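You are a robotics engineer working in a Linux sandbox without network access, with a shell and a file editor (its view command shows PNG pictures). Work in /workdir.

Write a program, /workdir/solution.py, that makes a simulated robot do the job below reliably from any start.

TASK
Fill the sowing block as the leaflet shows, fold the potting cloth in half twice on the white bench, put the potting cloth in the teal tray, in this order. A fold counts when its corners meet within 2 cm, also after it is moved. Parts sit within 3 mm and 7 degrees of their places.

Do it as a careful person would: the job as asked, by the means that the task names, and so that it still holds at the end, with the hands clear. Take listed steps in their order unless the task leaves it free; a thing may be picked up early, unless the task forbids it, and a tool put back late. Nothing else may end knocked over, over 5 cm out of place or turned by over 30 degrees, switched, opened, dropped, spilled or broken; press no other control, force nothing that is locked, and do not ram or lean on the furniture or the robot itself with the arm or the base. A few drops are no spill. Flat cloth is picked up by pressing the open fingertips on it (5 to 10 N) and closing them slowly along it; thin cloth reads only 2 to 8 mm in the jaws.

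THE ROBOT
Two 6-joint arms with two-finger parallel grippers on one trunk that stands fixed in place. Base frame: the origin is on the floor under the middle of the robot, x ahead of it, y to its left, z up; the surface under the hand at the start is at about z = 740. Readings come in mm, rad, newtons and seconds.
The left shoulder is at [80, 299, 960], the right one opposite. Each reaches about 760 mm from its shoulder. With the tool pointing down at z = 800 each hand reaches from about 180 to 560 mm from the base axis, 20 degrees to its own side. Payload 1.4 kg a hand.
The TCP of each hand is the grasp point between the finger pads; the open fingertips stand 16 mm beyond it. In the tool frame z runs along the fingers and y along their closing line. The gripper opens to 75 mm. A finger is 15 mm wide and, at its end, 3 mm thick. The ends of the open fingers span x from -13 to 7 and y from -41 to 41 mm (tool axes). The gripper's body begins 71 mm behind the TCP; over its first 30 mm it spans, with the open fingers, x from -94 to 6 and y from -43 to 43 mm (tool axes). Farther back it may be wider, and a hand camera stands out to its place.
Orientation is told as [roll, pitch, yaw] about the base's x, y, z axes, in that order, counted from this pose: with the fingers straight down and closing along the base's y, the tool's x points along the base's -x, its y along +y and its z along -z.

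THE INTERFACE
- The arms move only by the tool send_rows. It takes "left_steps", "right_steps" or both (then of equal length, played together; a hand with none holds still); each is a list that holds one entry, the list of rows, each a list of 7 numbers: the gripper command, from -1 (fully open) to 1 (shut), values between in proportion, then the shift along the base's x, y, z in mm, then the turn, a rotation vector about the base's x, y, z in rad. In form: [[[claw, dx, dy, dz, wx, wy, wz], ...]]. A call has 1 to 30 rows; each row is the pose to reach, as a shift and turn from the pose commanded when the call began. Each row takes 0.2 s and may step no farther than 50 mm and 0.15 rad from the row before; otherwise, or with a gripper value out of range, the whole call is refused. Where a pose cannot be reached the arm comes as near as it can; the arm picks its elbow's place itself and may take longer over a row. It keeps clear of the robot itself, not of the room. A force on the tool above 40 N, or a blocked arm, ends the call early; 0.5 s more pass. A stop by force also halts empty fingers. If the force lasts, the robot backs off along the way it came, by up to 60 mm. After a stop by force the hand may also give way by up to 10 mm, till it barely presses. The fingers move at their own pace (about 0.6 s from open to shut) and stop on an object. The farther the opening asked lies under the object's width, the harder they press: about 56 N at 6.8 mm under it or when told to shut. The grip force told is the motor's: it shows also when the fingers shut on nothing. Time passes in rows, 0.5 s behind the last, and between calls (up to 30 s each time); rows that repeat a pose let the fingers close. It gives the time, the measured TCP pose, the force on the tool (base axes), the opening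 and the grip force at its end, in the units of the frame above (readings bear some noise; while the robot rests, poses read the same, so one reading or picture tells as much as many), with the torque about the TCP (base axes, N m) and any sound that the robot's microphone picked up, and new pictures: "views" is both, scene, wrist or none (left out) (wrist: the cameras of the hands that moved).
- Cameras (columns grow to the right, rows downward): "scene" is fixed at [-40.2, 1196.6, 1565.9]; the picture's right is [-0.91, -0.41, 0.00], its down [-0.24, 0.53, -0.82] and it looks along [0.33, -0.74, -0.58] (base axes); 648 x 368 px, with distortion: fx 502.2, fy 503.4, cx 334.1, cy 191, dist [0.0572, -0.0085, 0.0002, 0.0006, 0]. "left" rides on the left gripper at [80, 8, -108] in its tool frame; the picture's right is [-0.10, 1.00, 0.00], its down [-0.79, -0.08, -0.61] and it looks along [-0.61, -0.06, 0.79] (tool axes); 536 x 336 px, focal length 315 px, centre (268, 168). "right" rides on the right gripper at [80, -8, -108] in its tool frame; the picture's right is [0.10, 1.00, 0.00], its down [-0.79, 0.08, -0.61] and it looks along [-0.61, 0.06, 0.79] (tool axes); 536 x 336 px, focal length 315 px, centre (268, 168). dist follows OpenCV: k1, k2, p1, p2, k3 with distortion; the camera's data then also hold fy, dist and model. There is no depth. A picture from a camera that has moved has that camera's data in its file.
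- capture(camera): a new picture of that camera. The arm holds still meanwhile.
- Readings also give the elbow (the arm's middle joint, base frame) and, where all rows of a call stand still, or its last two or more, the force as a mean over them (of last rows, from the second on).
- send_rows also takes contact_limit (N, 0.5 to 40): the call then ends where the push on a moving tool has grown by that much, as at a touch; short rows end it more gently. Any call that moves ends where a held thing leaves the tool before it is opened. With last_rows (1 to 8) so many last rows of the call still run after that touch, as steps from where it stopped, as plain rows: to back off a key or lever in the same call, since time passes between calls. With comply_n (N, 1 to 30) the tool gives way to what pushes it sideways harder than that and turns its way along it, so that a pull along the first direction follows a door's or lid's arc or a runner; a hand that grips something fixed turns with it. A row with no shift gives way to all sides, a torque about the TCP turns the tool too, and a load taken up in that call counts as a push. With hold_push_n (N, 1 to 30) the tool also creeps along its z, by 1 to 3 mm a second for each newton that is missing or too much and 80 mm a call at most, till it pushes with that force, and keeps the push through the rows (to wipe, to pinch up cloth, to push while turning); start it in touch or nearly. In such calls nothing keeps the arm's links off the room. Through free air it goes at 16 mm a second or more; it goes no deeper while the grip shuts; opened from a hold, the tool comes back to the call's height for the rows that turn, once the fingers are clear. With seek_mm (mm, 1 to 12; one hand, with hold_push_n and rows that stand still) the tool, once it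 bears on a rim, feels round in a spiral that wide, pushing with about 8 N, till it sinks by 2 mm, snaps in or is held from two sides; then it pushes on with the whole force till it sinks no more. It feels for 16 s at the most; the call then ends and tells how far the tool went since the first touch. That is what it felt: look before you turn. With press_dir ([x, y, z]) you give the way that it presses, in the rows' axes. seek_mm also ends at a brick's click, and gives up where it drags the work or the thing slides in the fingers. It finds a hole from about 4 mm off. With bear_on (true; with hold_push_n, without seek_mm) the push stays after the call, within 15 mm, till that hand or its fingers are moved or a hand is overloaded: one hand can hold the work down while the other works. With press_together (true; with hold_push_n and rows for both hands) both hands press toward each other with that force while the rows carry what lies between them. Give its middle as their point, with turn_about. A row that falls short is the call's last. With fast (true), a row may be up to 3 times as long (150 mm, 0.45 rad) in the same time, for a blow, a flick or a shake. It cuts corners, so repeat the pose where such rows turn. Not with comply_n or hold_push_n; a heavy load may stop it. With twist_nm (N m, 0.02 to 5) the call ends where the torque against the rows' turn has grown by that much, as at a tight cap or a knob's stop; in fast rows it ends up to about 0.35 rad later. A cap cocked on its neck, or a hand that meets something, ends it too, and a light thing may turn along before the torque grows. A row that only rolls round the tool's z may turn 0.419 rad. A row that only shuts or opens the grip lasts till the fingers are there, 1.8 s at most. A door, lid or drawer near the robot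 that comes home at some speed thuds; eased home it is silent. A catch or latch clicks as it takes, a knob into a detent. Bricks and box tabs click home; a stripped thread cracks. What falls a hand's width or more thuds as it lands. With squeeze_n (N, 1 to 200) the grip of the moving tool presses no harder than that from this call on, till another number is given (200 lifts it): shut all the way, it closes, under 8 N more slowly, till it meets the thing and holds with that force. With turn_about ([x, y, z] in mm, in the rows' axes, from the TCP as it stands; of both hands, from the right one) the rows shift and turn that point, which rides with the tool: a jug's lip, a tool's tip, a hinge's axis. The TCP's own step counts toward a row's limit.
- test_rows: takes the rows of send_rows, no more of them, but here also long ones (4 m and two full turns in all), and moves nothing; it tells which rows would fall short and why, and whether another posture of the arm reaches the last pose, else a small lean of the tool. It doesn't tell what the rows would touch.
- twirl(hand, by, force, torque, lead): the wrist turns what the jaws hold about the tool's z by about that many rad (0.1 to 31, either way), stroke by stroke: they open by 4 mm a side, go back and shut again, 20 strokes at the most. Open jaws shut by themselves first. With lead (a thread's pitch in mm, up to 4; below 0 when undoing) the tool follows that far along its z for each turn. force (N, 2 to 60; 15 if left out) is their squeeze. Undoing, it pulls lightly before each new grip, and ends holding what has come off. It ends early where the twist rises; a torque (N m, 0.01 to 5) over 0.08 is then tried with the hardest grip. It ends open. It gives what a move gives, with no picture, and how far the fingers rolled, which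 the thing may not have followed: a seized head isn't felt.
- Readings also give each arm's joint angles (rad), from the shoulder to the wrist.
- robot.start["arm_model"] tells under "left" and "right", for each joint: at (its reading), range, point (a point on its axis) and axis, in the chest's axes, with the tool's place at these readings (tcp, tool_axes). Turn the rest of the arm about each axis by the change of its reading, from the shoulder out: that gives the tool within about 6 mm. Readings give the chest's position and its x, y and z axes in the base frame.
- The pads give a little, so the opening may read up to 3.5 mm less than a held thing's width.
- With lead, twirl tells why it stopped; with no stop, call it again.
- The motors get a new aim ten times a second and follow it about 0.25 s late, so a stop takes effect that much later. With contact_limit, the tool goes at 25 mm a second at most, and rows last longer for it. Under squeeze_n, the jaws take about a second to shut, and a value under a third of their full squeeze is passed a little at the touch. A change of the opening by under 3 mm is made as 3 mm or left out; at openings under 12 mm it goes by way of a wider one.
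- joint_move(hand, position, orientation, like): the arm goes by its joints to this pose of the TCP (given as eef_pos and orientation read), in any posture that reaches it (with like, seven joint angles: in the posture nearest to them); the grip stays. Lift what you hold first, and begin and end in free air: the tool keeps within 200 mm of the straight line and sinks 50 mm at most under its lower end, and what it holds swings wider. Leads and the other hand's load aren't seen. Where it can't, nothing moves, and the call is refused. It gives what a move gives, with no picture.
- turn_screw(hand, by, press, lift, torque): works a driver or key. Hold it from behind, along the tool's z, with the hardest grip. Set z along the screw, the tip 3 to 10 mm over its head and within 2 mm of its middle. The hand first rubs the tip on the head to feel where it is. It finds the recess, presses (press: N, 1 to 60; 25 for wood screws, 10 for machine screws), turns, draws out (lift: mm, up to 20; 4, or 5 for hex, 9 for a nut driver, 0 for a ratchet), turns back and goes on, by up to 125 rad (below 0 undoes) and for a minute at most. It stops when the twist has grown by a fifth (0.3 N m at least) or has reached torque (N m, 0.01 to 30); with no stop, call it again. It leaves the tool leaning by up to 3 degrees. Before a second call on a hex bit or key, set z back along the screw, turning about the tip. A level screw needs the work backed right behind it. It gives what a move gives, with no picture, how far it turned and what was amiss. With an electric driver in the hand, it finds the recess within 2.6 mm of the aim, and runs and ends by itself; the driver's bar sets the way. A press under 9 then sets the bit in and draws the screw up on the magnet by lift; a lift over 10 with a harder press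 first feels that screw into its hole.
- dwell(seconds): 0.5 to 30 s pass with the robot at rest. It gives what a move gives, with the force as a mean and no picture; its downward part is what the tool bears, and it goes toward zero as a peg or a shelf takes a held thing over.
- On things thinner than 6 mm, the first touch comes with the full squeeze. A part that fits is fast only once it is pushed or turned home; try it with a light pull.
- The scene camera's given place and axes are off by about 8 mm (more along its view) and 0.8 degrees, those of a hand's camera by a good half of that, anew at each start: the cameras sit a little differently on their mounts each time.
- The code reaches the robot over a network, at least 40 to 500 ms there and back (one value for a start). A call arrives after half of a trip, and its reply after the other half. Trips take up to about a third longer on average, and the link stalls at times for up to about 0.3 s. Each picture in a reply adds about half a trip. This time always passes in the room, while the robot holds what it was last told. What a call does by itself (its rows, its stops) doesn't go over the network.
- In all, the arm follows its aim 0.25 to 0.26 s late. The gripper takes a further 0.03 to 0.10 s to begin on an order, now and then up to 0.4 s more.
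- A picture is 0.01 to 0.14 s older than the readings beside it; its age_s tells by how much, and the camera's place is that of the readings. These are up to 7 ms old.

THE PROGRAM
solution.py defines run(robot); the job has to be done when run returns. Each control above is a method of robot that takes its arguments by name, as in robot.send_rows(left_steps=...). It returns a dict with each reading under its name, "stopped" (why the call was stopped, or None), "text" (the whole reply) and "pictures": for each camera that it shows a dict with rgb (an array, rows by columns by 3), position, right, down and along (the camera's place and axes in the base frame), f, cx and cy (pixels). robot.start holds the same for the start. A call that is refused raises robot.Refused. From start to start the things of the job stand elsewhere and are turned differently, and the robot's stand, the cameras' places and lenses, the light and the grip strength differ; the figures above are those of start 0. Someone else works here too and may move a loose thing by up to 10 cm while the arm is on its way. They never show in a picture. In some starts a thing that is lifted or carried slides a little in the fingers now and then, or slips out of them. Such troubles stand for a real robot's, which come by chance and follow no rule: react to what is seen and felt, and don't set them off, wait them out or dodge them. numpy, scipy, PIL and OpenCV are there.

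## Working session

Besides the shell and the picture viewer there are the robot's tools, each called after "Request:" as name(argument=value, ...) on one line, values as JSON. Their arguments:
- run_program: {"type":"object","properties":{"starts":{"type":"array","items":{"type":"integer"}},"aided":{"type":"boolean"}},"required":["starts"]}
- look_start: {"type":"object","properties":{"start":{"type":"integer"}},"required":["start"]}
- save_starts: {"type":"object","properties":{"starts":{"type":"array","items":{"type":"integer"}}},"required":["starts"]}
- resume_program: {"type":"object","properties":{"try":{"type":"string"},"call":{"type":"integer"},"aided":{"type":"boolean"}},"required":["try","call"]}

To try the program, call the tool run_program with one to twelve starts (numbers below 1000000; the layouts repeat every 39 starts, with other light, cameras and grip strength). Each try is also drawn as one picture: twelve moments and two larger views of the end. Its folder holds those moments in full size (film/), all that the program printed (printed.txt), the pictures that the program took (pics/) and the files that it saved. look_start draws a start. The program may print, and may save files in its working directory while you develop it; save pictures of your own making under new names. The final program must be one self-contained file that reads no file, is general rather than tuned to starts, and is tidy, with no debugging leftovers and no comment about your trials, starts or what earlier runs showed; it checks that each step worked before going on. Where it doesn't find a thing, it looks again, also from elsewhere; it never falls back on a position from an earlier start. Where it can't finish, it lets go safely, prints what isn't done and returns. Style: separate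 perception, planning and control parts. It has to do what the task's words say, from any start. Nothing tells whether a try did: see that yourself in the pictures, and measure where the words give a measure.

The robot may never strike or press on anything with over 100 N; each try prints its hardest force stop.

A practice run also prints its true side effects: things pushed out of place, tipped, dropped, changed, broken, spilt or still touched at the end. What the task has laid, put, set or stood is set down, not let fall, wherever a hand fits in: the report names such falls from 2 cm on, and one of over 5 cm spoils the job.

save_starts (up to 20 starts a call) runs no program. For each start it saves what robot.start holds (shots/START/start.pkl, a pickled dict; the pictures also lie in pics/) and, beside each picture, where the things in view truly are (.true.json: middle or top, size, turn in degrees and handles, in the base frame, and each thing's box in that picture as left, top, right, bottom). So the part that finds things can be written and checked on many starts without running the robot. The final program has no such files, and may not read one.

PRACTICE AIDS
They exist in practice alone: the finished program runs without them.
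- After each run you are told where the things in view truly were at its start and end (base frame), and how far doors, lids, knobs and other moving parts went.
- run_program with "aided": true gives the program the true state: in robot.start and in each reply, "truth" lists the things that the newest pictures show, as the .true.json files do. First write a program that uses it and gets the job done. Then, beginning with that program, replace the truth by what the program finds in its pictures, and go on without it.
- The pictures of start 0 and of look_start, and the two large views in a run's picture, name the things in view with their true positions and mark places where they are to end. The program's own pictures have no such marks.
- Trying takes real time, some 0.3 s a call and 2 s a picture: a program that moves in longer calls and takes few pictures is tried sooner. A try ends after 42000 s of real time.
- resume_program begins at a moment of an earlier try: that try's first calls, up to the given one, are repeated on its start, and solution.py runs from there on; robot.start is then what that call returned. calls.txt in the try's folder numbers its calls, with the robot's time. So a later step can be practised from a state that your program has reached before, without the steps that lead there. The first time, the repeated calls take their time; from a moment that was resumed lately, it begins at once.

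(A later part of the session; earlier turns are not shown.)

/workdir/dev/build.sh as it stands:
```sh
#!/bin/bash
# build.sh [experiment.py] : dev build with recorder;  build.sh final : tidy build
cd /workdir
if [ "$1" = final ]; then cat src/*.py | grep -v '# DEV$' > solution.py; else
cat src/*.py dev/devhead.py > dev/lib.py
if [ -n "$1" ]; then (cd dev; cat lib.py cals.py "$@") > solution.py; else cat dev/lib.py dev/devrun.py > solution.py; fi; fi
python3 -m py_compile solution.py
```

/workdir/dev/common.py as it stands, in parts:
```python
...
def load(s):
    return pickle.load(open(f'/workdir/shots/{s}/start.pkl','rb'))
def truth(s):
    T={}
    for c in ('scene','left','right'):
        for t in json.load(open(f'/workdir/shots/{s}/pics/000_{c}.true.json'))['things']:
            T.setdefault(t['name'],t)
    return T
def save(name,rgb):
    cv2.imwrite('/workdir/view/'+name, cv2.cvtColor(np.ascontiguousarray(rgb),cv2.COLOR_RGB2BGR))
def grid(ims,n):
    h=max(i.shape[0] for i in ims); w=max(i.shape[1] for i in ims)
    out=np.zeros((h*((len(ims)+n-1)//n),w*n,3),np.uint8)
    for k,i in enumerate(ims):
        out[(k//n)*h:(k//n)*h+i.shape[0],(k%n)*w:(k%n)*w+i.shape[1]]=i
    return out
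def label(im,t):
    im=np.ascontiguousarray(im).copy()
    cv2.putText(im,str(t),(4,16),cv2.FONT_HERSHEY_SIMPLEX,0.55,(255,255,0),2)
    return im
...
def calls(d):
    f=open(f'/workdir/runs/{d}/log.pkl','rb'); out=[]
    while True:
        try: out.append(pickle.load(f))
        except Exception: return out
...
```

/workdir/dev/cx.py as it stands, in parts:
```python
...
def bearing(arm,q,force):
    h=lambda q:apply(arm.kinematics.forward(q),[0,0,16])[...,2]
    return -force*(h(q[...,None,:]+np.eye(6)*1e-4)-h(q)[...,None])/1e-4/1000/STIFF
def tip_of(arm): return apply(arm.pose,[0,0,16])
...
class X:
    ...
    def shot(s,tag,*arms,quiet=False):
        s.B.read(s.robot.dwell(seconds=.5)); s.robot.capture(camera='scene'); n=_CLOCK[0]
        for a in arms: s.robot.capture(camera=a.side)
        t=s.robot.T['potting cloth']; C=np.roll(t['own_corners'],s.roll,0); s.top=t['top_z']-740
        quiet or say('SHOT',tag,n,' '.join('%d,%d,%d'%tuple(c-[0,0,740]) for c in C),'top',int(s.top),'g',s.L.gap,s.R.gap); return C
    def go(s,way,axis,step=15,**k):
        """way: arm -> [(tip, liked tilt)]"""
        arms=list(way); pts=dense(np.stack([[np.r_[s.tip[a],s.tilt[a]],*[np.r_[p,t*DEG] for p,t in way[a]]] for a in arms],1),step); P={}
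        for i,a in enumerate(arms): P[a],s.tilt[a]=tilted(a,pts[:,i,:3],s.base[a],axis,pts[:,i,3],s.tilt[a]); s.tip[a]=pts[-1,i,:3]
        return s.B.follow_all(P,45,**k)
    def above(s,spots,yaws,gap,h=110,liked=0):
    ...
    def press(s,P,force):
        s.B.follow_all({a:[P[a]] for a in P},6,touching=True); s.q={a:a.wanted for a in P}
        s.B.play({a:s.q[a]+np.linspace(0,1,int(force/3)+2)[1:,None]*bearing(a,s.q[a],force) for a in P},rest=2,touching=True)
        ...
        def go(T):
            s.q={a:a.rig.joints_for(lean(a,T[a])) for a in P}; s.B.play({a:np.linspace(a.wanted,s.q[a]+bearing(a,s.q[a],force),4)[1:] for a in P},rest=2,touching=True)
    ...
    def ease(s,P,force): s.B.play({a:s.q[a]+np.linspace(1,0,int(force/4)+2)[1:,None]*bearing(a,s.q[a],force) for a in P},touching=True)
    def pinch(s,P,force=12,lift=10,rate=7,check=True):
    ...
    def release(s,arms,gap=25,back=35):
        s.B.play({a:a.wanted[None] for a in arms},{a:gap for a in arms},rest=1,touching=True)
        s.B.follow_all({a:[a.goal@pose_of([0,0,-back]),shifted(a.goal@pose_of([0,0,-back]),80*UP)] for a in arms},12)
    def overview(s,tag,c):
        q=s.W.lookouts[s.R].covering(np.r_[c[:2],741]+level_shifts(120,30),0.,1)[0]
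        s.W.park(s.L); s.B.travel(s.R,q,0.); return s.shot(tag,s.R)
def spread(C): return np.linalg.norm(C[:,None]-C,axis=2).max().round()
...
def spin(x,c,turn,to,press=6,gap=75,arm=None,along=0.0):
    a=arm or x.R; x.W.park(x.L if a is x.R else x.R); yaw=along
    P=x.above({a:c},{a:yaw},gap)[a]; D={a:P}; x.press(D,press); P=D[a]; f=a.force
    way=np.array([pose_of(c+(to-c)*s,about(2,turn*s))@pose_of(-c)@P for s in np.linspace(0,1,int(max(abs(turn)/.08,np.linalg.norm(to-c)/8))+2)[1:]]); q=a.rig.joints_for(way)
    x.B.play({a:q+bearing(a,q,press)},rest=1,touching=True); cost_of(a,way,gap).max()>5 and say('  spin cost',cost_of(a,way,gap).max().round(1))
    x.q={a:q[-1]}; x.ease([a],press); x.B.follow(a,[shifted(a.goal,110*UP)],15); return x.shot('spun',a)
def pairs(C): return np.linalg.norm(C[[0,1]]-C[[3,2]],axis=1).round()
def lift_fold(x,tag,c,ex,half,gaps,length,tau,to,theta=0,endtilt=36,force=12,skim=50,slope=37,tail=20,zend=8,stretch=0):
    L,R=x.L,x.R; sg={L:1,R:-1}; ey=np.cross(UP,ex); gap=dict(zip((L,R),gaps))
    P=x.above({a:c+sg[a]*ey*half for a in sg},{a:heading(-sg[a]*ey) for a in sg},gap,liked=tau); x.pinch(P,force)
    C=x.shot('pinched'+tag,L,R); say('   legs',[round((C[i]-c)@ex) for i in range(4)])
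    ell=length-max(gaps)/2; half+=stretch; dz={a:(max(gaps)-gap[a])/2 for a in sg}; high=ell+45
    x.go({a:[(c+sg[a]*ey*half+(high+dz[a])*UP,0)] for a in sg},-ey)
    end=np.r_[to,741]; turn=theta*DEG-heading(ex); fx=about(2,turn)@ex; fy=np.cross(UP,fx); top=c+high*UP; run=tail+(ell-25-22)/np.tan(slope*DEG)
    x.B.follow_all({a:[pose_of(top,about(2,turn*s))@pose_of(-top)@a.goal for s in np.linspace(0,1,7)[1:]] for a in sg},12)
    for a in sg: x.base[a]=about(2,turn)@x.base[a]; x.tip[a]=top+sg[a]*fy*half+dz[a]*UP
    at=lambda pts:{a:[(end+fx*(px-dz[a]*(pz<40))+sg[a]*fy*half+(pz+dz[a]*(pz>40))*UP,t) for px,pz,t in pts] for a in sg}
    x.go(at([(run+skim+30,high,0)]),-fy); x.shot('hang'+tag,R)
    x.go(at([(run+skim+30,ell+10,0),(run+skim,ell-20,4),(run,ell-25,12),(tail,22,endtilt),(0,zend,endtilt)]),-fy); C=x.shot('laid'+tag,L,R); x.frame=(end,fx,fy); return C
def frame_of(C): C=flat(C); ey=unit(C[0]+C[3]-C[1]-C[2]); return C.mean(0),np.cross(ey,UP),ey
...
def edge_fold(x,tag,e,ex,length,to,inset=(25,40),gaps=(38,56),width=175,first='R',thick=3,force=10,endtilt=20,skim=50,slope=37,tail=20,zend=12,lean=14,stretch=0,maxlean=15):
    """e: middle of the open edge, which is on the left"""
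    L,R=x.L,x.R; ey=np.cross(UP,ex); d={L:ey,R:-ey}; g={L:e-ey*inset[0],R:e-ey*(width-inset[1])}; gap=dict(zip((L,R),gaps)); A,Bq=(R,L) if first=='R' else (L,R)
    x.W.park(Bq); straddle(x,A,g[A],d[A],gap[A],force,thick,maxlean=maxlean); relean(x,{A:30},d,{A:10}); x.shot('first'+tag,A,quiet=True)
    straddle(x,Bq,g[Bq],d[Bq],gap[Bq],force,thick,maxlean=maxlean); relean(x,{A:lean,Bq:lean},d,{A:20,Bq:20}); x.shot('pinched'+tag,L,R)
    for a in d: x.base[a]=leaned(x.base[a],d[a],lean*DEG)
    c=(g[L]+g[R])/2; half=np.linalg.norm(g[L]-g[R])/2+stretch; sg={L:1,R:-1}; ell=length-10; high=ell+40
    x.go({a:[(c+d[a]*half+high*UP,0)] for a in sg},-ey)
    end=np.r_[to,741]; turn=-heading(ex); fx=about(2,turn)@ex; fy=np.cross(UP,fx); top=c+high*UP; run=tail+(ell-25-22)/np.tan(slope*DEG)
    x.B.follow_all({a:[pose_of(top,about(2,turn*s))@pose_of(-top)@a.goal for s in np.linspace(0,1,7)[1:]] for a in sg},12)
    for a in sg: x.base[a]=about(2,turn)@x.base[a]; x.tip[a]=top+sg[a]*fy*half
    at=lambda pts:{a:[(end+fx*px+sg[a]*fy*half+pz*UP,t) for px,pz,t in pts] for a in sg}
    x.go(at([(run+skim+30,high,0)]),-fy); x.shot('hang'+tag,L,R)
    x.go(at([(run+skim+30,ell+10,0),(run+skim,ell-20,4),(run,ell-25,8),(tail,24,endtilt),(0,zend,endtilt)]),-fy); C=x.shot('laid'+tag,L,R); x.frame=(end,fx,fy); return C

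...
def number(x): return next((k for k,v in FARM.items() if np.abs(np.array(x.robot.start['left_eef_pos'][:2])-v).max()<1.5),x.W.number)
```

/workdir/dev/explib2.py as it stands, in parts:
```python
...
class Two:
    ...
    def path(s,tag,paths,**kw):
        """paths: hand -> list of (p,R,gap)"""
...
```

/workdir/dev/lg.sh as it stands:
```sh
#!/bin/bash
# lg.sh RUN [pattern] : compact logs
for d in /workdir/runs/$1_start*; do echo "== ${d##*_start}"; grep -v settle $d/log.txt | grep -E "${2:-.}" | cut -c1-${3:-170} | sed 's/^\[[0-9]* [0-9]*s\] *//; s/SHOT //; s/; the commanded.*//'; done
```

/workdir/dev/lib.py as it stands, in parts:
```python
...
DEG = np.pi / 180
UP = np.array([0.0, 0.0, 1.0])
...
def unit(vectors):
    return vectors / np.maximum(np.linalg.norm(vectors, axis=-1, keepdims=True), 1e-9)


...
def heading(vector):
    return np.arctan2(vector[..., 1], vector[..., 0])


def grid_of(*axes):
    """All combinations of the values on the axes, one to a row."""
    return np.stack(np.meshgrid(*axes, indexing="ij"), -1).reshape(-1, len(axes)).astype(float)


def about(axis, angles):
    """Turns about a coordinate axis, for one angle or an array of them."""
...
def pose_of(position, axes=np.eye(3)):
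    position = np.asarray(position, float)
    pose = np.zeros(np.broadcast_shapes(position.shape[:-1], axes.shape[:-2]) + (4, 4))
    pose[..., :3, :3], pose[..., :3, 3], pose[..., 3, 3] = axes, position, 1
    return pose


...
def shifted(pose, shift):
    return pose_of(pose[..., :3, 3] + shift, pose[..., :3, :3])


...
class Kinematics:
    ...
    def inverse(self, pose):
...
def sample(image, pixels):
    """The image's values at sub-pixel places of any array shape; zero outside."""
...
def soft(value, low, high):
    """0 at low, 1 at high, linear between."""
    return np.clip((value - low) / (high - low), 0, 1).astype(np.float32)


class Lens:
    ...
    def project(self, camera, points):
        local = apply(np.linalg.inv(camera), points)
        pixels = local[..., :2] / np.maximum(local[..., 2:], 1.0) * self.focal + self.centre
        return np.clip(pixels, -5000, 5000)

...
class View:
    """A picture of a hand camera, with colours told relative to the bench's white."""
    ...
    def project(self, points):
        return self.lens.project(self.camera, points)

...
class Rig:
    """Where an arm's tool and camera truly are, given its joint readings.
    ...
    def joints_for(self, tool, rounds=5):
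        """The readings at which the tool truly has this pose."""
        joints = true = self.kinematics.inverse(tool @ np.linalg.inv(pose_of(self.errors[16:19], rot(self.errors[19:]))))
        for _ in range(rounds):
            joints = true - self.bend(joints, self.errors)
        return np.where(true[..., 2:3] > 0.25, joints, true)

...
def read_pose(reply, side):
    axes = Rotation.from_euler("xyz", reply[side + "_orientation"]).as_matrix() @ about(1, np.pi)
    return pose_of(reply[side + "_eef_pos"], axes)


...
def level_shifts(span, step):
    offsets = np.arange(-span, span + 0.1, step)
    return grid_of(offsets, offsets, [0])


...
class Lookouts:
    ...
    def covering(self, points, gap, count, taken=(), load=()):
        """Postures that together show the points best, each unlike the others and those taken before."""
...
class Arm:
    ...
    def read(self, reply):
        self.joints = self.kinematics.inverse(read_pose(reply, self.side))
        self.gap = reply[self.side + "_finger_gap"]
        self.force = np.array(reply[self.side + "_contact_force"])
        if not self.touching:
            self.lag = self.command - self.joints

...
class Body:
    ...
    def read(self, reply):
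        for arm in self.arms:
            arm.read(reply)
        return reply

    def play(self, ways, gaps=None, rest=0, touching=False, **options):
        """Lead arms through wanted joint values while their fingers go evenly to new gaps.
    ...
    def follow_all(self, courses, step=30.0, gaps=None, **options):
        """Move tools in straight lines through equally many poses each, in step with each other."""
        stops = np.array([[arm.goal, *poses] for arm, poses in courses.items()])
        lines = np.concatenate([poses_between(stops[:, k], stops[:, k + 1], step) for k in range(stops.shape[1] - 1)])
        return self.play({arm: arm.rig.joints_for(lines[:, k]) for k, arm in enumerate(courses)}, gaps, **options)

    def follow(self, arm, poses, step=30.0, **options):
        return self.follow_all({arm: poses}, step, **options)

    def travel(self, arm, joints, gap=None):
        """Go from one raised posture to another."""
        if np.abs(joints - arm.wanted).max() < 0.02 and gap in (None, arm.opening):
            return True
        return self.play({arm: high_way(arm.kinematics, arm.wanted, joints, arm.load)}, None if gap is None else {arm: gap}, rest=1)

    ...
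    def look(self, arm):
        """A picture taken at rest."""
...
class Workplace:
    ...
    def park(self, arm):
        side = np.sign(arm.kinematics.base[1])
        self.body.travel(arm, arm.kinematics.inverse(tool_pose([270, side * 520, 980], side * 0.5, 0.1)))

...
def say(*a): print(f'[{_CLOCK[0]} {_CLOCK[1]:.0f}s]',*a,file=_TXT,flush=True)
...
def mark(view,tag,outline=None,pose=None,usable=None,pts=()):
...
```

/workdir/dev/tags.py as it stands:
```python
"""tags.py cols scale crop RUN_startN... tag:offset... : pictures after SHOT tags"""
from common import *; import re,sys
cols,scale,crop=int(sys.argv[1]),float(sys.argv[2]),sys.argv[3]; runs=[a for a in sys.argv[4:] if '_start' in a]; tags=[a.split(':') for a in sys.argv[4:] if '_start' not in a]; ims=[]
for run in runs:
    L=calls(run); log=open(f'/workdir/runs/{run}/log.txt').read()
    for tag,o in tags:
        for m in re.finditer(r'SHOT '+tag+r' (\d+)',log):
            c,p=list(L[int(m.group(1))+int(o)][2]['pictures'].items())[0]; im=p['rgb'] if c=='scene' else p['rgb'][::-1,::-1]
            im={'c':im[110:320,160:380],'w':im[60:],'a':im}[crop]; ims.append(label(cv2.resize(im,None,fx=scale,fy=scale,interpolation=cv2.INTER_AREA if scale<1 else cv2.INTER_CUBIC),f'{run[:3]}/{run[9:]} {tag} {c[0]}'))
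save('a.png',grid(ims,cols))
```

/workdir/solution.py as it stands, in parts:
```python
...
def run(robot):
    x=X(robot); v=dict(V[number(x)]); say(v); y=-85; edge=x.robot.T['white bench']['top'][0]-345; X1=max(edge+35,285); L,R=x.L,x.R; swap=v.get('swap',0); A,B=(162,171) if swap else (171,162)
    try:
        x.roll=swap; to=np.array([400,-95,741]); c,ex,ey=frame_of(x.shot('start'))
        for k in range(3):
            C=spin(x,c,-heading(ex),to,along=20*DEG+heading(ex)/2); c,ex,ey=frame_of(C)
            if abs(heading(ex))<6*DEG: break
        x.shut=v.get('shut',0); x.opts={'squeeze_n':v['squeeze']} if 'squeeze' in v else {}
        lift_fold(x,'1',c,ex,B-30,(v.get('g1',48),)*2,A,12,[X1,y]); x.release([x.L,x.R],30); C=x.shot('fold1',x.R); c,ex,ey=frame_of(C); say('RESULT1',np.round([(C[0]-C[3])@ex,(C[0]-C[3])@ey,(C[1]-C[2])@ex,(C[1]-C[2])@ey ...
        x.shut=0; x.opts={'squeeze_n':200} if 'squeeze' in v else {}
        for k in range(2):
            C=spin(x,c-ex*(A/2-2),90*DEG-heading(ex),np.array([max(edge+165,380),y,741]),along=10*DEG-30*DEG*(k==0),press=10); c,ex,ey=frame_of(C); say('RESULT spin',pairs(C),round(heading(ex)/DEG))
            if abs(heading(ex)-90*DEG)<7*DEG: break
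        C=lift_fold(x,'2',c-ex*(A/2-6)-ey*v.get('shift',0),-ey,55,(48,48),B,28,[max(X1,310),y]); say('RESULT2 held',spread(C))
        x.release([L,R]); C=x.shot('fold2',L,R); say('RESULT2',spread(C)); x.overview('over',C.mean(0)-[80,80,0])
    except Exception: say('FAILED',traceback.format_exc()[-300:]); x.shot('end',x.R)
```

```bash
cd /workdir && cat >> dev/cx.py <<'E'
def edge_at(x,arm,p,d,z=742,span=60):
    """distance from p along d to the cloth's edge"""
    x.W.park(x.L if arm is x.R else x.R); p=np.r_[p[:2],z]
    q=x.W.lookouts[arm].covering(p+level_shifts(40,10),75.,1)[0]; x.B.travel(arm,q,75.); v=x.B.look(arm); t=np.arange(-span,span,.5)
    px=v.project(p+t[:,None,None]*d+np.arange(-15,16,5)[:,None]*np.cross(UP,d)); m=soft(sample(v.red,px),.05,.38).mean(1); mark(v,'edge',pts=[p+d*(m.sum()*.5-span)])
    return m.sum()*.5-span
def roll_tube(x,p,d,delta,z=7):
    a=x.R; P=x.above({a:p},{a:heading(-d)},75)[a]; P=shifted(P,(z-1)*UP); x.B.follow(a,[P],4,rest=1); x.B.follow(a,[shifted(P,d*delta)],3,rest=2); say('  rolled',(tip_of(a)-p).round())
    x.B.follow(a,[shifted(a.goal,110*UP)],15); return x.shot('rolled',a)
def squeeze_in(x,c,ex,apart,by,force=15):
    ey=np.cross(UP,ex); sg={x.L:1,x.R:-1}
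    P=x.above({a:c+sg[a]*ey*apart for a in sg},{a:heading(-sg[a]*ey) for a in sg},75,liked=24); x.press(P,force)
    q={a:a.rig.joints_for(shifted(P[a],-sg[a]*ey*np.linspace(0,by,6)[1:,None])) for a in P}; x.B.play({a:q[a]+bearing(a,q[a],force) for a in P},rest=1,touching=True)
    x.q={a:q[a][-1] for a in P}; x.ease(P,force); x.B.follow_all({a:[shifted(a.goal,110*UP)] for a in P},15); return x.shot('arched',x.R)
E
python3 - <<'E'
p='/workdir/dev/cx.py'; s=open(p).read()
s=s.replace("zend=8,stretch=0):\n    L,R=x.L,x.R; sg","zend=8,stretch=0,seq=0,rate=7):\n    L,R=x.L,x.R; sg")
s=s.replace("gap,liked=tau); x.pinch(P,force)\n","gap,liked=tau)\n    if seq: x.pinch({R:P[R]},force,lift=seq,rate=rate); x.shot('first'+tag,L); x.pinch({L:P[L]},force,rate=rate)\n    else: x.pinch(P,force,rate=rate)\n")
open(p,'w').write(s)
E
cat > dev/x6.py <<'E'
V={16:dict(seq=25,gaps=(66,66)),55:dict(seq=45,gaps=(66,66)),94:dict(roll=14,gaps=(48,56)),133:dict(roll=14,gaps=(66,66)),172:dict(force=28,gaps=(75,75),rate=4),211:dict(arch=8,gaps=(66,66))}
def run(robot):
    x=X(robot); v=dict(V[number(x)]); say(v); y=-85; edge=x.robot.T['white bench']['top'][0]-345; X1=max(edge+35,285); L,R=x.L,x.R
    def res(C): c,ex,ey=frame_of(C); say('RESULT1',np.round([(C[0]-C[3])@ex,(C[0]-C[3])@ey,(C[1]-C[2])@ex,(C[1]-C[2])@ey]),round(heading(ex)/DEG)); return c,ex,ey
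    try:
        c,ex,ey=frame_of(x.shot('start')); lift_fold(x,'1',c,ex,132,(48,48),171,12,[X1,y]); x.release([x.L,x.R]); c,ex,ey=res(x.shot('fold1',x.R))
        roll=v.pop('roll',0); arch=v.pop('arch',0); v.setdefault('force',15)
        if roll: e=edge_at(x,R,c-ex*165,-ex,750); say('  tube at',165+e); c,ex,ey=res(roll_tube(x,c-ex*(165+e-22),-ex,roll))
        if arch: c,ex,ey=res(squeeze_in(x,c-ex*84,ex,70,arch))
        for k in range(2):
            c,ex,ey=res(spin(x,c-ex*84,90*DEG-heading(ex),np.array([max(edge+165,380),y,741]),along=10*DEG-30*DEG*(k==0),press=10))
            if abs(heading(ex)-90*DEG)<7*DEG: break
        e=edge_at(x,L,c,ex); t=165+edge_at(x,R,c-ex*165,-ex,750); say('  open edge',e,'tube',t); a=e-(9 if roll else 22); b=-t+30
        C=lift_fold(x,'2',c+ex*(a+b)/2,-ey,(a-b)/2,v.pop('gaps'),162,28,[max(X1,310),y],**v); say('RESULT2 held',spread(C))
        x.release([L,R]); C=x.shot('fold2',L,R); say('RESULT2',spread(C)); x.overview('over',C.mean(0)-[80,80,0])
    except Exception: say('FAILED',traceback.format_exc()[-300:]); x.shot('end',x.R)
E
python3 dev/mkcal.py; dev/build.sh cx.py x6.py
```

```text
[2, 4, 6, 7, 10, 11, 12, 13, 14, 16, 23, 30, 36, 55, 94, 133, 172, 211]
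```

Request:
run_program(starts=[16,55,94,133,172,211], aided=true)

```text
start 16: the program ran to its end; ended at 171 s after 107 calls; force stops 0; side effects: none; picture: runs/036_start16/film.png
truly, at the start (base frame, mm): sowing block middle [499.0, 247.0, 754.0], turned -96.0 degrees; red seed tube middle [197.0, 170.0, 769.0], turned -68.0 degrees; yellow seed tube middle [308.0, 392.0, 769.0], turned 50.0 degrees; blue seed tube middle [356.0, 390.0, 769.0], turned -172.0 degrees; green seed tube middle [210.0, 452.0, 769.0], turned -107.0 degrees; purple seed tube middle [184.0, 294.0, 769.0], turned -54.0 degrees; soil tamper middle [307.0, 143.0, 775.0], turned 129.0 degrees; dust blower middle [359.0, 301.0, 782.0], turned -43.0 degrees; leaf brush middle [221.0, 356.0, 781.0], turned 102.0 degrees; dropper bottle middle [277.0, 293.0, 780.0], turned -9.0 degrees; seedling dibber middle [312.0, 219.0, 784.0], turned -116.0 degrees; potting cloth middle [379.0, -95.0, 741.0], its own corners [[187.0, 54.0, 742.0], [221.0, -268.0, 741.0], [562.0, -238.0, 741.0], [528.0, 84.0, 741.0]], 100% lying open; white bench top [498.0, -50.0, 740.0], turned -90.0 degrees; teal tray top [497.0, -458.0, 744.0], turned -101.0 degrees
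truly, at the end (base frame, mm): sowing block middle [499.0, 247.0, 754.0], turned -96.0 degrees; red seed tube middle [197.0, 170.0, 769.0], turned -68.0 degrees; yellow seed tube middle [308.0, 392.0, 769.0], turned 50.0 degrees; blue seed tube middle [356.0, 390.0, 769.0], turned -172.0 degrees; green seed tube middle [210.0, 452.0, 769.0], turned -107.0 degrees; purple seed tube middle [184.0, 294.0, 769.0], turned -54.0 degrees; soil tamper middle [307.0, 143.0, 775.0], turned 129.0 degrees; dust blower middle [359.0, 301.0, 782.0], turned -43.0 degrees; leaf brush middle [221.0, 356.0, 781.0], turned 102.0 degrees; dropper bottle middle [277.0, 293.0, 780.0], turned -9.0 degrees; seedling dibber middle [312.0, 219.0, 784.0], turned -116.0 degrees; potting cloth middle [363.0, -94.0, 746.0], its own corners [[444.0, -16.0, 741.0], [440.0, -9.0, 741.0], [440.0, -4.0, 742.0], [416.0, -16.0, 741.0]], 27% lying open; white bench top [498.0, -50.0, 740.0], turned -90.0 degrees; teal tray top [497.0, -458.0, 744.0], turned -101.0 degrees; teal tray middle [497.0, -458.0, 752.0], turned -101.0 degrees; potted blunt-leaved haworthia middle [778.0, -390.0, 778.0], turned -95.0 degrees

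start 55: the program ran to its end; ended at 183 s after 107 calls; force stops 0; side effects: none; picture: runs/036_start55/film.png
truly, at the start (base frame, mm): sowing block middle [499.0, 247.0, 754.0], turned -96.0 degrees; red seed tube middle [197.0, 170.0, 769.0], turned -68.0 degrees; yellow seed tube middle [308.0, 392.0, 769.0], turned 50.0 degrees; blue seed tube middle [356.0, 390.0, 769.0], turned -172.0 degrees; green seed tube middle [210.0, 452.0, 769.0], turned -107.0 degrees; purple seed tube middle [184.0, 294.0, 769.0], turned -54.0 degrees; soil tamper middle [307.0, 143.0, 775.0], turned 129.0 degrees; dust blower middle [359.0, 301.0, 782.0], turned -43.0 degrees; leaf brush middle [221.0, 356.0, 781.0], turned 102.0 degrees; dropper bottle middle [277.0, 293.0, 780.0], turned -9.0 degrees; seedling dibber middle [312.0, 219.0, 784.0], turned -116.0 degrees; potting cloth middle [379.0, -95.0, 741.0], its own corners [[187.0, 54.0, 742.0], [221.0, -268.0, 741.0], [562.0, -238.0, 741.0], [528.0, 84.0, 741.0]], 100% lying open; white bench top [498.0, -50.0, 740.0], turned -90.0 degrees; sowing leaflet middle [720.0, 210.0, 873.0], turned -87.0 degrees
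truly, at the end (base frame, mm): sowing block middle [499.0, 247.0, 754.0], turned -96.0 degrees; yellow seed tube middle [308.0, 392.0, 769.0], turned 50.0 degrees; blue seed tube middle [356.0, 390.0, 769.0], turned -172.0 degrees; green seed tube middle [210.0, 452.0, 769.0], turned -107.0 degrees; purple seed tube middle [184.0, 294.0, 769.0], turned -54.0 degrees; soil tamper middle [307.0, 143.0, 775.0], turned 129.0 degrees; dust blower middle [359.0, 301.0, 782.0], turned -43.0 degrees; leaf brush middle [221.0, 356.0, 781.0], turned 102.0 degrees; dropper bottle middle [277.0, 293.0, 780.0], turned -9.0 degrees; seedling dibber middle [312.0, 219.0, 784.0], turned -116.0 degrees; potting cloth middle [369.0, -96.0, 748.0], its own corners [[434.0, -36.0, 741.0], [430.0, 3.0, 741.0], [433.0, -4.0, 743.0], [417.0, -51.0, 741.0]], 28% lying open; white bench top [498.0, -50.0, 740.0], turned -90.0 degrees; teal tray top [497.0, -458.0, 744.0], turned -101.0 degrees; teal tray middle [497.0, -458.0, 752.0], turned -101.0 degrees

start 94: the program ran to its end; ended at 170 s after 112 calls; force stops 0; side effects: none; picture: runs/036_start94/film.png
truly, at the start (base frame, mm): sowing block middle [499.0, 247.0, 754.0], turned -96.0 degrees; red seed tube middle [197.0, 170.0, 769.0], turned -68.0 degrees; yellow seed tube middle [308.0, 392.0, 769.0], turned 50.0 degrees; blue seed tube middle [356.0, 390.0, 769.0], turned -172.0 degrees; green seed tube middle [210.0, 452.0, 769.0], turned -107.0 degrees; purple seed tube middle [184.0, 294.0, 769.0], turned -54.0 degrees; soil tamper middle [307.0, 143.0, 775.0], turned 129.0 degrees; dust blower middle [359.0, 301.0, 782.0], turned -43.0 degrees; leaf brush middle [221.0, 356.0, 781.0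], turned 102.0 degrees; dropper bottle middle [277.0, 293.0, 780.0], turned -9.0 degrees; seedling dibber middle [312.0, 219.0, 784.0], turned -116.0 degrees; potting cloth middle [379.0, -95.0, 741.0], its own corners [[187.0, 54.0, 742.0], [221.0, -268.0, 741.0], [562.0, -238.0, 741.0], [528.0, 84.0, 741.0]], 100% lying open; white bench top [498.0, -50.0, 740.0], turned -90.0 degrees
truly, at the end (base frame, mm): sowing block middle [499.0, 247.0, 754.0], turned -96.0 degrees; red seed tube middle [197.0, 170.0, 769.0], turned -68.0 degrees; yellow seed tube middle [308.0, 392.0, 769.0], turned 50.0 degrees; green seed tube middle [210.0, 452.0, 769.0], turned -107.0 degrees; purple seed tube middle [184.0, 294.0, 769.0], turned -54.0 degrees; soil tamper middle [307.0, 143.0, 775.0], turned 129.0 degrees; dust blower middle [359.0, 301.0, 782.0], turned -43.0 degrees; leaf brush middle [221.0, 356.0, 781.0], turned 102.0 degrees; dropper bottle middle [277.0, 293.0, 780.0], turned -9.0 degrees; seedling dibber middle [312.0, 219.0, 784.0], turned -116.0 degrees; potting cloth middle [377.0, -93.0, 744.0], its own corners [[456.0, -4.0, 741.0], [459.0, -10.0, 742.0], [458.0, -14.0, 744.0], [440.0, -19.0, 741.0]], 28% lying open; white bench top [498.0, -50.0, 740.0], turned -90.0 degrees; teal tray top [497.0, -458.0, 744.0], turned -101.0 degrees; teal tray middle [497.0, -458.0, 752.0], turned -101.0 degrees

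start 133: the program ran to its end; ended at 198 s after 108 calls; force stops 0; side effects: none; picture: runs/036_start133/film.png
truly, at the start (base frame, mm): sowing block middle [499.0, 247.0, 754.0], turned -96.0 degrees; red seed tube middle [197.0, 170.0, 769.0], turned -68.0 degrees; yellow seed tube middle [308.0, 392.0, 769.0], turned 50.0 degrees; blue seed tube middle [356.0, 390.0, 769.0], turned -172.0 degrees; green seed tube middle [210.0, 452.0, 769.0], turned -107.0 degrees; purple seed tube middle [184.0, 294.0, 769.0], turned -54.0 degrees; soil tamper middle [307.0, 143.0, 775.0], turned 129.0 degrees; dust blower middle [359.0, 301.0, 782.0], turned -43.0 degrees; leaf brush middle [221.0, 356.0, 781.0], turned 102.0 degrees; dropper bottle middle [277.0, 293.0, 780.0], turned -9.0 degrees; seedling dibber middle [312.0, 219.0, 784.0], turned -116.0 degrees; potting cloth middle [379.0, -95.0, 741.0], its own corners [[187.0, 54.0, 742.0], [221.0, -268.0, 741.0], [562.0, -238.0, 741.0], [528.0, 84.0, 741.0]], 100% lying open; white bench top [498.0, -50.0, 740.0], turned -90.0 degrees; teal tray top [497.0, -458.0, 744.0], turned -101.0 degrees
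truly, at the end (base frame, mm): sowing block middle [499.0, 247.0, 754.0], turned -96.0 degrees; yellow seed tube middle [308.0, 392.0, 769.0], turned 50.0 degrees; blue seed tube middle [356.0, 390.0, 769.0], turned -172.0 degrees; green seed tube middle [210.0, 452.0, 769.0], turned -107.0 degrees; purple seed tube middle [184.0, 294.0, 769.0], turned -54.0 degrees; soil tamper middle [307.0, 143.0, 775.0], turned 129.0 degrees; dust blower middle [359.0, 301.0, 782.0], turned -43.0 degrees; leaf brush middle [221.0, 356.0, 781.0], turned 102.0 degrees; dropper bottle middle [277.0, 293.0, 780.0], turned -9.0 degrees; seedling dibber middle [312.0, 219.0, 784.0], turned -116.0 degrees; potting cloth middle [367.0, -102.0, 746.0], its own corners [[470.0, -54.0, 749.0], [440.0, -7.0, 741.0], [442.0, -7.0, 743.0], [430.0, -40.0, 741.0]], 30% lying open; white bench top [498.0, -50.0, 740.0], turned -90.0 degrees; teal tray top [497.0, -458.0, 744.0], turned -101.0 degrees; teal tray middle [497.0, -458.0, 752.0], turned -101.0 degrees

start 172: the program ran to its end; ended at 185 s after 99 calls; force stops 0; side effects: none; picture: runs/036_start172/film.png
truly, at the start (base frame, mm): sowing block middle [499.0, 247.0, 754.0], turned -96.0 degrees; red seed tube middle [197.0, 170.0, 769.0], turned -68.0 degrees; yellow seed tube middle [308.0, 392.0, 769.0], turned 50.0 degrees; blue seed tube middle [356.0, 390.0, 769.0], turned -172.0 degrees; green seed tube middle [210.0, 452.0, 769.0], turned -107.0 degrees; purple seed tube middle [184.0, 294.0, 769.0], turned -54.0 degrees; soil tamper middle [307.0, 143.0, 775.0], turned 129.0 degrees; dust blower middle [359.0, 301.0, 782.0], turned -43.0 degrees; leaf brush middle [221.0, 356.0,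 781.0], turned 102.0 degrees; dropper bottle middle [277.0, 293.0, 780.0], turned -9.0 degrees; seedling dibber middle [312.0, 219.0, 784.0], turned -116.0 degrees; potting cloth middle [379.0, -95.0, 741.0], its own corners [[187.0, 54.0, 742.0], [221.0, -268.0, 741.0], [562.0, -238.0, 741.0], [528.0, 84.0, 741.0]], 100% lying open; white bench top [498.0, -50.0, 740.0], turned -90.0 degrees; sowing leaflet middle [720.0, 210.0, 873.0], turned -87.0 degrees
truly, at the end (base frame, mm): sowing block middle [499.0, 247.0, 754.0], turned -96.0 degrees; red seed tube middle [197.0, 170.0, 769.0], turned -68.0 degrees; yellow seed tube middle [308.0, 392.0, 769.0], turned 50.0 degrees; blue seed tube middle [356.0, 390.0, 769.0], turned -172.0 degrees; green seed tube middle [210.0, 452.0, 769.0], turned -107.0 degrees; purple seed tube middle [184.0, 294.0, 769.0], turned -54.0 degrees; soil tamper middle [307.0, 143.0, 775.0], turned 129.0 degrees; dust blower middle [359.0, 301.0, 782.0], turned -43.0 degrees; leaf brush middle [221.0, 356.0, 781.0], turned 102.0 degrees; dropper bottle middle [277.0, 293.0, 780.0], turned -9.0 degrees; seedling dibber middle [312.0, 219.0, 784.0], turned -116.0 degrees; potting cloth middle [368.0, -95.0, 745.0], its own corners [[467.0, -39.0, 742.0], [446.0, -10.0, 741.0], [446.0, -6.0, 742.0], [435.0, -24.0, 741.0]], 29% lying open; white bench top [498.0, -50.0, 740.0], turned -90.0 degrees; teal tray top [497.0, -458.0, 744.0], turned -101.0 degrees; teal tray middle [497.0, -458.0, 752.0], turned -101.0 degrees

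start 211: the program ran to its end; ended at 167 s after 110 calls; force stops 0; side effects: none; picture: runs/036_start211/film.png
truly, at the start (base frame, mm): sowing block middle [499.0, 247.0, 754.0], turned -96.0 degrees; red seed tube middle [197.0, 170.0, 769.0], turned -68.0 degrees; yellow seed tube middle [308.0, 392.0, 769.0], turned 50.0 degrees; blue seed tube middle [356.0, 390.0, 769.0], turned -172.0 degrees; green seed tube middle [210.0, 452.0, 769.0], turned -107.0 degrees; purple seed tube middle [184.0, 294.0, 769.0], turned -54.0 degrees; soil tamper middle [307.0, 143.0, 775.0], turned 129.0 degrees; dust blower middle [359.0, 301.0, 782.0], turned -43.0 degrees; leaf brush middle [221.0, 356.0, 781.0], turned 102.0 degrees; dropper bottle middle [277.0, 293.0, 780.0], turned -9.0 degrees; seedling dibber middle [312.0, 219.0, 784.0], turned -116.0 degrees; potting cloth middle [379.0, -95.0, 741.0], its own corners [[187.0, 54.0, 742.0], [221.0, -268.0, 741.0], [562.0, -238.0, 741.0], [528.0, 84.0, 741.0]], 100% lying open; white bench top [498.0, -50.0, 740.0], turned -90.0 degrees
truly, at the end (base frame, mm): sowing block middle [499.0, 247.0, 754.0], turned -96.0 degrees; yellow seed tube middle [308.0, 392.0, 769.0], turned 50.0 degrees; blue seed tube middle [356.0, 390.0, 769.0], turned -172.0 degrees; green seed tube middle [210.0, 452.0, 769.0], turned -107.0 degrees; purple seed tube middle [184.0, 294.0, 769.0], turned -54.0 degrees; dust blower middle [359.0, 301.0, 782.0], turned -43.0 degrees; leaf brush middle [221.0, 356.0, 781.0], turned 102.0 degrees; dropper bottle middle [277.0, 293.0, 780.0], turned -9.0 degrees; seedling dibber middle [312.0, 219.0, 784.0], turned -116.0 degrees; potting cloth middle [368.0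, -95.0, 747.0], its own corners [[459.0, -39.0, 744.0], [445.0, -4.0, 741.0], [447.0, -1.0, 742.0], [435.0, -33.0, 741.0]], 29% lying open; white bench top [498.0, -50.0, 740.0], turned -90.0 degrees; teal tray top [497.0, -458.0, 744.0], turned -101.0 degrees; teal tray middle [497.0, -458.0, 752.0], turned -101.0 degrees
```

```bash
cd /workdir && dev/lg.sh 036 '\] (\{|SHOT (first|pinched|hang|laid)2|RESULT|  roll|  open|  tube|FAIL|  again)' 130 | grep -v "held" ; cd dev; python3 tags.py 6 0.5 w 036_start16 036_start94 036_start133 036_start172 036_start211 pinched2:1 pinched2:2 hang2:1 laid2:1 laid2:2 over:1
```

```text
== 133
{'roll': 14, 'gaps': (66, 66)}
RESULT1 [ 3.  7. -1.  7.] 0
tube at 160.17445
rolled [-14.  -1.   5.]
RESULT1 [ 7. 10.  5.  4.] 0
RESULT1 [ 7. 10.  5.  5.] 65
RESULT1 [ 8. 11.  6.  5.] 84
open edge 3.577198 tube 165.92677
pinched2 84 235,4,1 504,-7,1 505,-8,2 253,-9,3 top 41 g 2.8 3.0
hang2 91 494,-46,18 530,-11,57 534,-12,55 499,-34,53 top 207 g 2.8 3.0
laid2 95 470,-54,9 440,-6,1 441,-6,3 430,-39,1 top 37 g 2.8 3.0
RESULT2 56.0
== 16
{'seq': 25, 'gaps': (66, 66)}
RESULT1 [ 3.  7. -1.  6.] -1
RESULT1 [ 2.  7. -1.  6.] 72
RESULT1 [ 2.  7. -0.  6.] 85
open edge 7.617256 tube 160.11774
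first2 75 218,-23,1 529,-37,1 531,-38,2 230,-29,3 top 48 g 65.9 4.3
pinched2 83 259,5,1 511,-19,1 513,-19,3 281,1,2 top 48 g 3.5 4.1
hang2 90 508,-18,39 542,-15,48 547,-10,52 506,-22,60 top 204 g 3.5 4.1
laid2 94 443,-15,1 439,-9,1 438,-3,2 414,-16,1 top 41 g 3.5 4.1
RESULT2 28.0
== 172
{'force': 28, 'gaps': (75, 75), 'rate': 4}
RESULT1 [3. 7. 0. 6.] 0
RESULT1 [ 3.  7. -0.  5.] 67
RESULT1 [ 3.  6. -1.  6.] 85
open edge 9.238594 tube 160.62837
pinched2 75 247,8,1 505,-13,1 507,-11,3 252,1,3 top 40 g 4.2 3.0
hang2 82 524,-36,19 524,-10,47 532,-5,48 513,-23,45 top 201 g 4.2 3.0
laid2 86 465,-38,1 442,-9,1 443,-5,2 433,-24,1 top 39 g 4.2 3.0
RESULT2 39.0
== 211
{'arch': 8, 'gaps': (66, 66)}
RESULT1 [ 2.  6. -1.  6.] -1
RESULT1 [ 2.  7. -1.  6.] -1
RESULT1 [ 2.  7. -1.  6.] 69
RESULT1 [ 3.  7. -1.  6.] 87
open edge 8.65918 tube 158.28386
pinched2 86 242,-8,1 507,-5,1 513,-4,3 258,-11,3 top 39 g 3.4 2.9
hang2 93 483,-32,30 528,-6,48 541,-2,50 487,-33,48 top 200 g 3.2 2.9
laid2 97 457,-40,5 443,-5,1 445,-2,2 435,-33,1 top 36 g 3.2 2.9
RESULT2 40.0
== 55
{'seq': 45, 'gaps': (66, 66)}
RESULT1 [ 3.  7. -1.  6.] -1
RESULT1 [ 2.  7. -1.  6.] 69
RESULT1 [ 3.  7. -1.  6.] 86
open edge 9.820877 tube 159.27426
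again at [15.2]
first2 73 213,-48,1 515,-35,1 517,-36,2 222,-50,3 top 67 g 66.0 2.8
again at [51.0]
pinched2 83 233,-36,1 488,-14,1 489,-13,3 245,-34,2 top 67 g 3.2 2.8
hang2 90 485,-41,32 509,-11,70 511,-22,72 485,-44,46 top 211 g 3.2 2.8
laid2 94 425,-36,1 414,-2,1 418,-8,2 412,-52,1 top 45 g 3.2 2.8
RESULT2 56.0
== 94
{'roll': 14, 'gaps': (48, 56)}
RESULT1 [ 3.  6. -1.  6.] 0
tube at 160.80081
rolled [-13.  -1.   6.]
RESULT1 [ 6. 11.  6.  5.] -1
RESULT1 [ 8. 13.  6.  4.] 60
RESULT1 [ 8. 12.  5.  5.] 82
open edge 0.11302948 tube 167.68787
again at [3.2, 10.2]
pinched2 88 243,19,1 526,-33,1 526,-39,2 252,7,3 top 26 g 2.9 3.5
hang2 95 510,-9,37 513,-17,38 536,-21,42 507,-26,45 top 200 g 2.9 3.5
laid2 99 455,-4,1 458,-10,2 458,-14,4 439,-19,1 top 31 g 2.9 3.5
RESULT2 22.0
```

View /workdir/view/a.png

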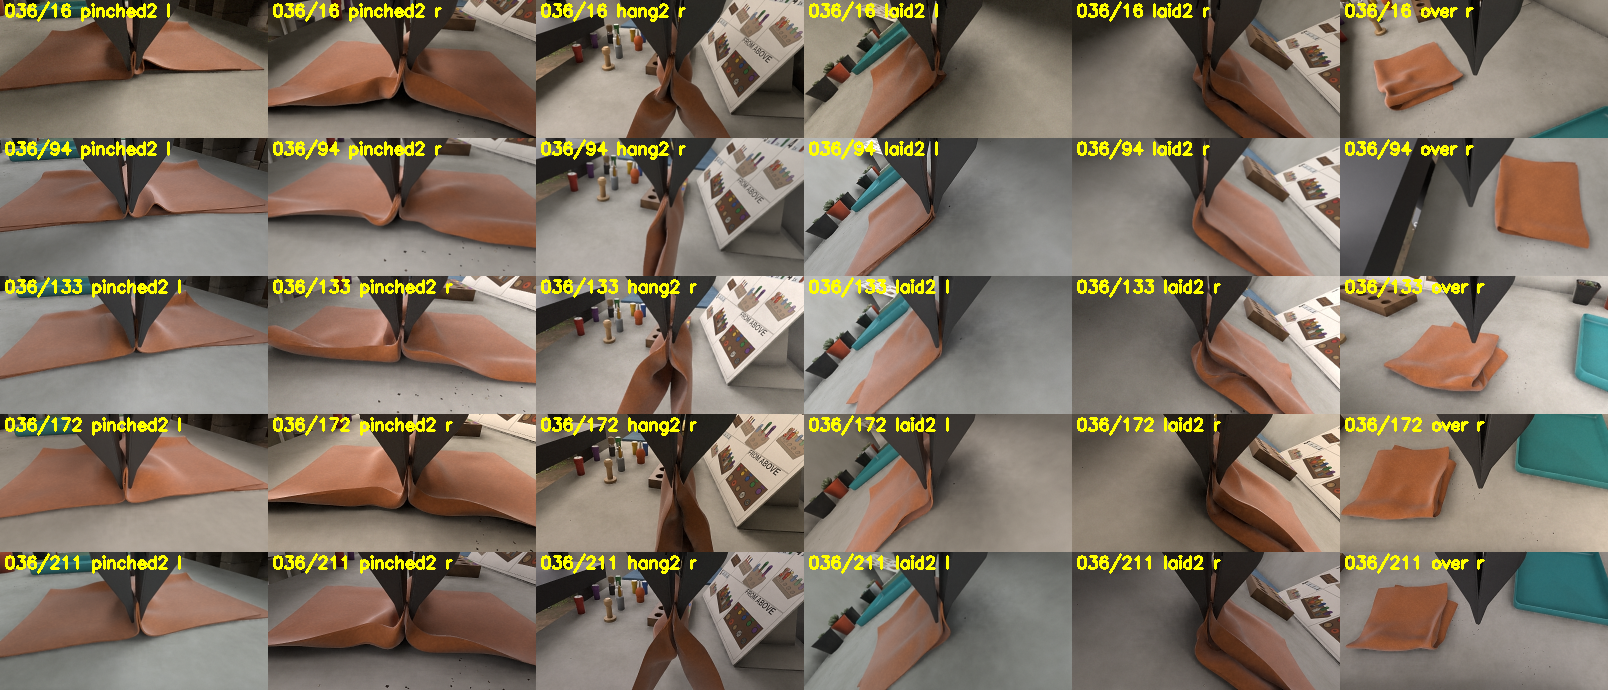

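```bash
cd /workdir/dev; cat > t38.py <<'E'
from common import *
from lib import *
import glob,os
def views(run,upto=10**9,sides=('left','right')):
    L=calls(run); st=L[0][2]; c=pickle.load(open(f'/workdir/runs/{run}/cal.pkl','rb')); rigs={}
    for s in sides: rigs[s]=Rig(st,s); rigs[s].errors,rigs[s].mount=c['rigs'][s]
    last=st
    for i,(name,k,r) in enumerate(L[:upto]):
        if 'left_eef_pos' in r: last=r
        for s in sides:
            if name in('start','capture') and s in r['pictures']: yield i,s,View(r['pictures'][s],rigs[s],rigs[s].kinematics.inverse(read_pose(last,s)),last[s+'_finger_gap'])
if __name__=='__main__':
  ims=[]
  for run in ['022_start12','022_start13','022_start16','033_start11','035_start55','035_start94']:
    if not os.path.exists(f'/workdir/runs/{run}/cal.pkl'): continue
    C=np.array(truth(int(run.split('start')[1]))['potting cloth']['own_corners']); c=C.mean(0); ey=unit(C[0]+C[3]-C[1]-C[2])*[1,1,0]; ex=np.cross(ey,UP)
    g=grid_of(np.arange(200,-200,-1),np.arange(200,-200,-1)); P=(c+g[:,:1]*ex+g[:,1:]*ey).reshape(400,400,3); num=0; den=1e-3
    for i,s,v in views(run,48):
        px=v.project(P); w=(sample(v.free,px)>.99)*(300/np.linalg.norm(P-v.camera[:3,3],axis=2))**4; num=num+w*soft(sample(v.red,px),.05,.38); den=den+w
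    m=num/den; ims.append(label(np.dstack([m*255,m*255,np.where(den<.01,128,m*255)]).astype(np.uint8),run))
    f=lambda a:np.round(a[:60].sum(0)+140-171.5).astype(int)[50:351:30]; h=lambda a:np.round(a[:60].sum(0)+140-162).astype(int)[50:351:30]
    print(run,'far',f(m),'near',f(m[::-1]),'\n  left',h(m.T),'right',h(m.T[::-1]))
  print(np.round([(C-c)@ex,(C-c)@ey])); save('a.png',grid([cv2.resize(i,None,fx=.65,fy=.65) for i in ims],6))
E
python3 t38.py
```

```text
022_start13 far [-2 -2 -2  0  4  4  1 -3 -4 -4 -5] near [ -1  -4 -10  -9  -8  -6  -6 -14  -8   0   2] 
  left [ 4  0 -4 -5 -9 -7 -6 -7 -6 -3 -1] right [ -1  -1   0   2 -22 -22  -5  -7  -6  -4  -3]
033_start11 far [  1   1   2   5   9   9   6   2   0   1 -31] near [  0  -3  -8 -11  -9  -7  -7  -7  -5  -1   1] 
  left [ -6  -9 -12 -12 -10  -8  -7  -8  -7  -4  -1] right [-22 -22 -22 -22 -22   4   4   1  -2  -2  -1]
035_start55 far [ 0  0  1  3  6  6  2 -2 -4 -5 -7] near [  1  -1  -6  -9  -8 -25 -32 -32 -32 -31 -29] 
  left [  1  -7 -11 -12 -10  -8  -6  -8  -7  -3   0] right [ -1  -1  -1   1   7   7   5   1  -1  -1 -22]
035_start94 far [ 1  1  2  5  7  8  5  1 -2 -2 -4] near [  0  -4  -9 -12 -11  -8 -32 -32 -32 -28 -23] 
  left [  0  -7 -11 -12 -10  -9  -8  -8  -7  -4  -1] right [ -2  -2  -1   3   5   6   3   0  -2  -2 -10]
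[[-171. -171.  171.  171.]
 [ 165. -159. -165.  159.]]
```

View /workdir/view/a.png

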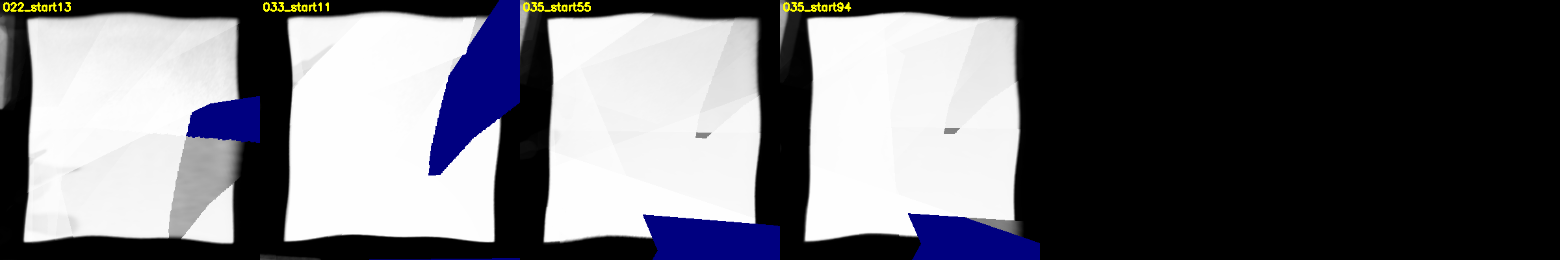

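```bash
cd /workdir && cat >> dev/cx.py <<'E'
def fold(x,tag,g,gaps,length,tau,to,way=-1,endtilt=36,force=12,skim=50,slope=37,tail=20,zend=8,rate=7,stretch=0):
    """g: grip points of left and right"""
    L,R=x.L,x.R; sg={L:1,R:-1}; c=(g[0]+g[1])/2; half=np.linalg.norm(g[0]-g[1])/2; ey=unit(g[0]-g[1]); ex=np.cross(ey,UP); gap=dict(zip((L,R),gaps))
    P=x.above({a:c+sg[a]*ey*half for a in sg},{a:heading(-sg[a]*ey) for a in sg},gap,liked=tau); x.shot('above'+tag,L,R,quiet=False); x.pinch(P,force,rate=rate); x.shot('pinched'+tag,L,R)
    ell=length-24; high=ell+45; half+=stretch
    x.go({a:[(c+sg[a]*ey*half+high*UP,0)] for a in sg},-ey)
    end=np.r_[to,741]; turn=-heading(ex); fx=about(2,turn)@ex; fy=np.cross(UP,fx); top=c+high*UP; run=tail+(ell-25-22)/np.tan(slope*DEG)
    x.B.follow_all({a:[pose_of(top,about(2,turn*s))@pose_of(-top)@a.goal for s in np.linspace(0,1,7)[1:]] for a in sg},12)
    for a in sg: x.base[a]=about(2,turn)@x.base[a]; x.tip[a]=top+sg[a]*fy*half
    at=lambda pts:{a:[(end-way*fx*px+sg[a]*fy*half+pz*UP,-way*t) for px,pz,t in pts] for a in sg}
    x.go(at([(run+skim+10,high,0)]),-fy); x.shot('hang'+tag,R)
    x.go(at([(run+skim+10,ell+10,0),(run+skim,ell-20,4),(run,ell-25,12),(tail,22,endtilt),(0,zend,endtilt)]),-fy); say('  end tilts',[round(x.tilt[a]/DEG) for a in sg]); return x.shot('laid'+tag,L,R)
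E
cat > dev/x6.py <<'E'
V={16:dict(),55:dict(spin=-1),94:dict(xe=505,gaps=(48,48),tin=20),133:dict(gaps=(44,56),bin=7,force=12),172:dict(gaps=(52,60),tin=24),211:dict(spin=-1,xe=505)}
def run(robot):
    x=X(robot); v=dict(V[number(x)]); say(v); y=-85; edge=x.robot.T['white bench']['top'][0]-345; X1=max(edge+35,285); L,R=x.L,x.R; s=v.pop('spin',1)
    def res(C): c,ex,ey=frame_of(C); say('RESULT1',np.round([(C[0]-C[3])@ex,(C[0]-C[3])@ey,(C[1]-C[2])@ex,(C[1]-C[2])@ey]),round(heading(ex)/DEG)); return c,ex,ey
    try:
        c,ex,ey=frame_of(x.shot('start')); c=c-ey*7; fold(x,'1',[c+ey*132,c-ey*132],(48,48),171,12,[v.pop('xe',455),y],way=1); x.release([x.L,x.R]); c,ex,ey=res(x.shot('fold1',x.R))
        v.setdefault('force',15); mid=np.array([max(edge+165,380),y,741])
        for k in range(2):
            c,ex,ey=res(spin(x,c+ex*84,s*90*DEG-heading(ex),mid,along=10*DEG-(30*DEG if s>0 else -50*DEG)*(k==0),press=10))
            if abs(heading(ex)-s*90*DEG)<7*DEG: break
        e=edge_at(x,R if s>0 else L,c,-ex); t=165+edge_at(x,L if s>0 else R,c+ex*165,ex,750); say('  open edge',e,'tube',t)
        g=[c-ex*(e-v.pop('bin',10)),c+ex*(t-v.pop('tin',30))-ey*6]; gaps=v.pop('gaps',(48,56))
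        C=fold(x,'2',g[::-s],gaps[::-s],162,28,[max(X1,310),y],**v)
        x.release([L,R]); C=x.shot('fold2',L,R); say('RESULT2',spread(C)); x.overview('over',C.mean(0)-[80,-80*s,0])
    except Exception: say('FAILED',traceback.format_exc()[-300:]); x.shot('end',x.R)
E
dev/build.sh cx.py x6.py
```

```text
(no output)
```

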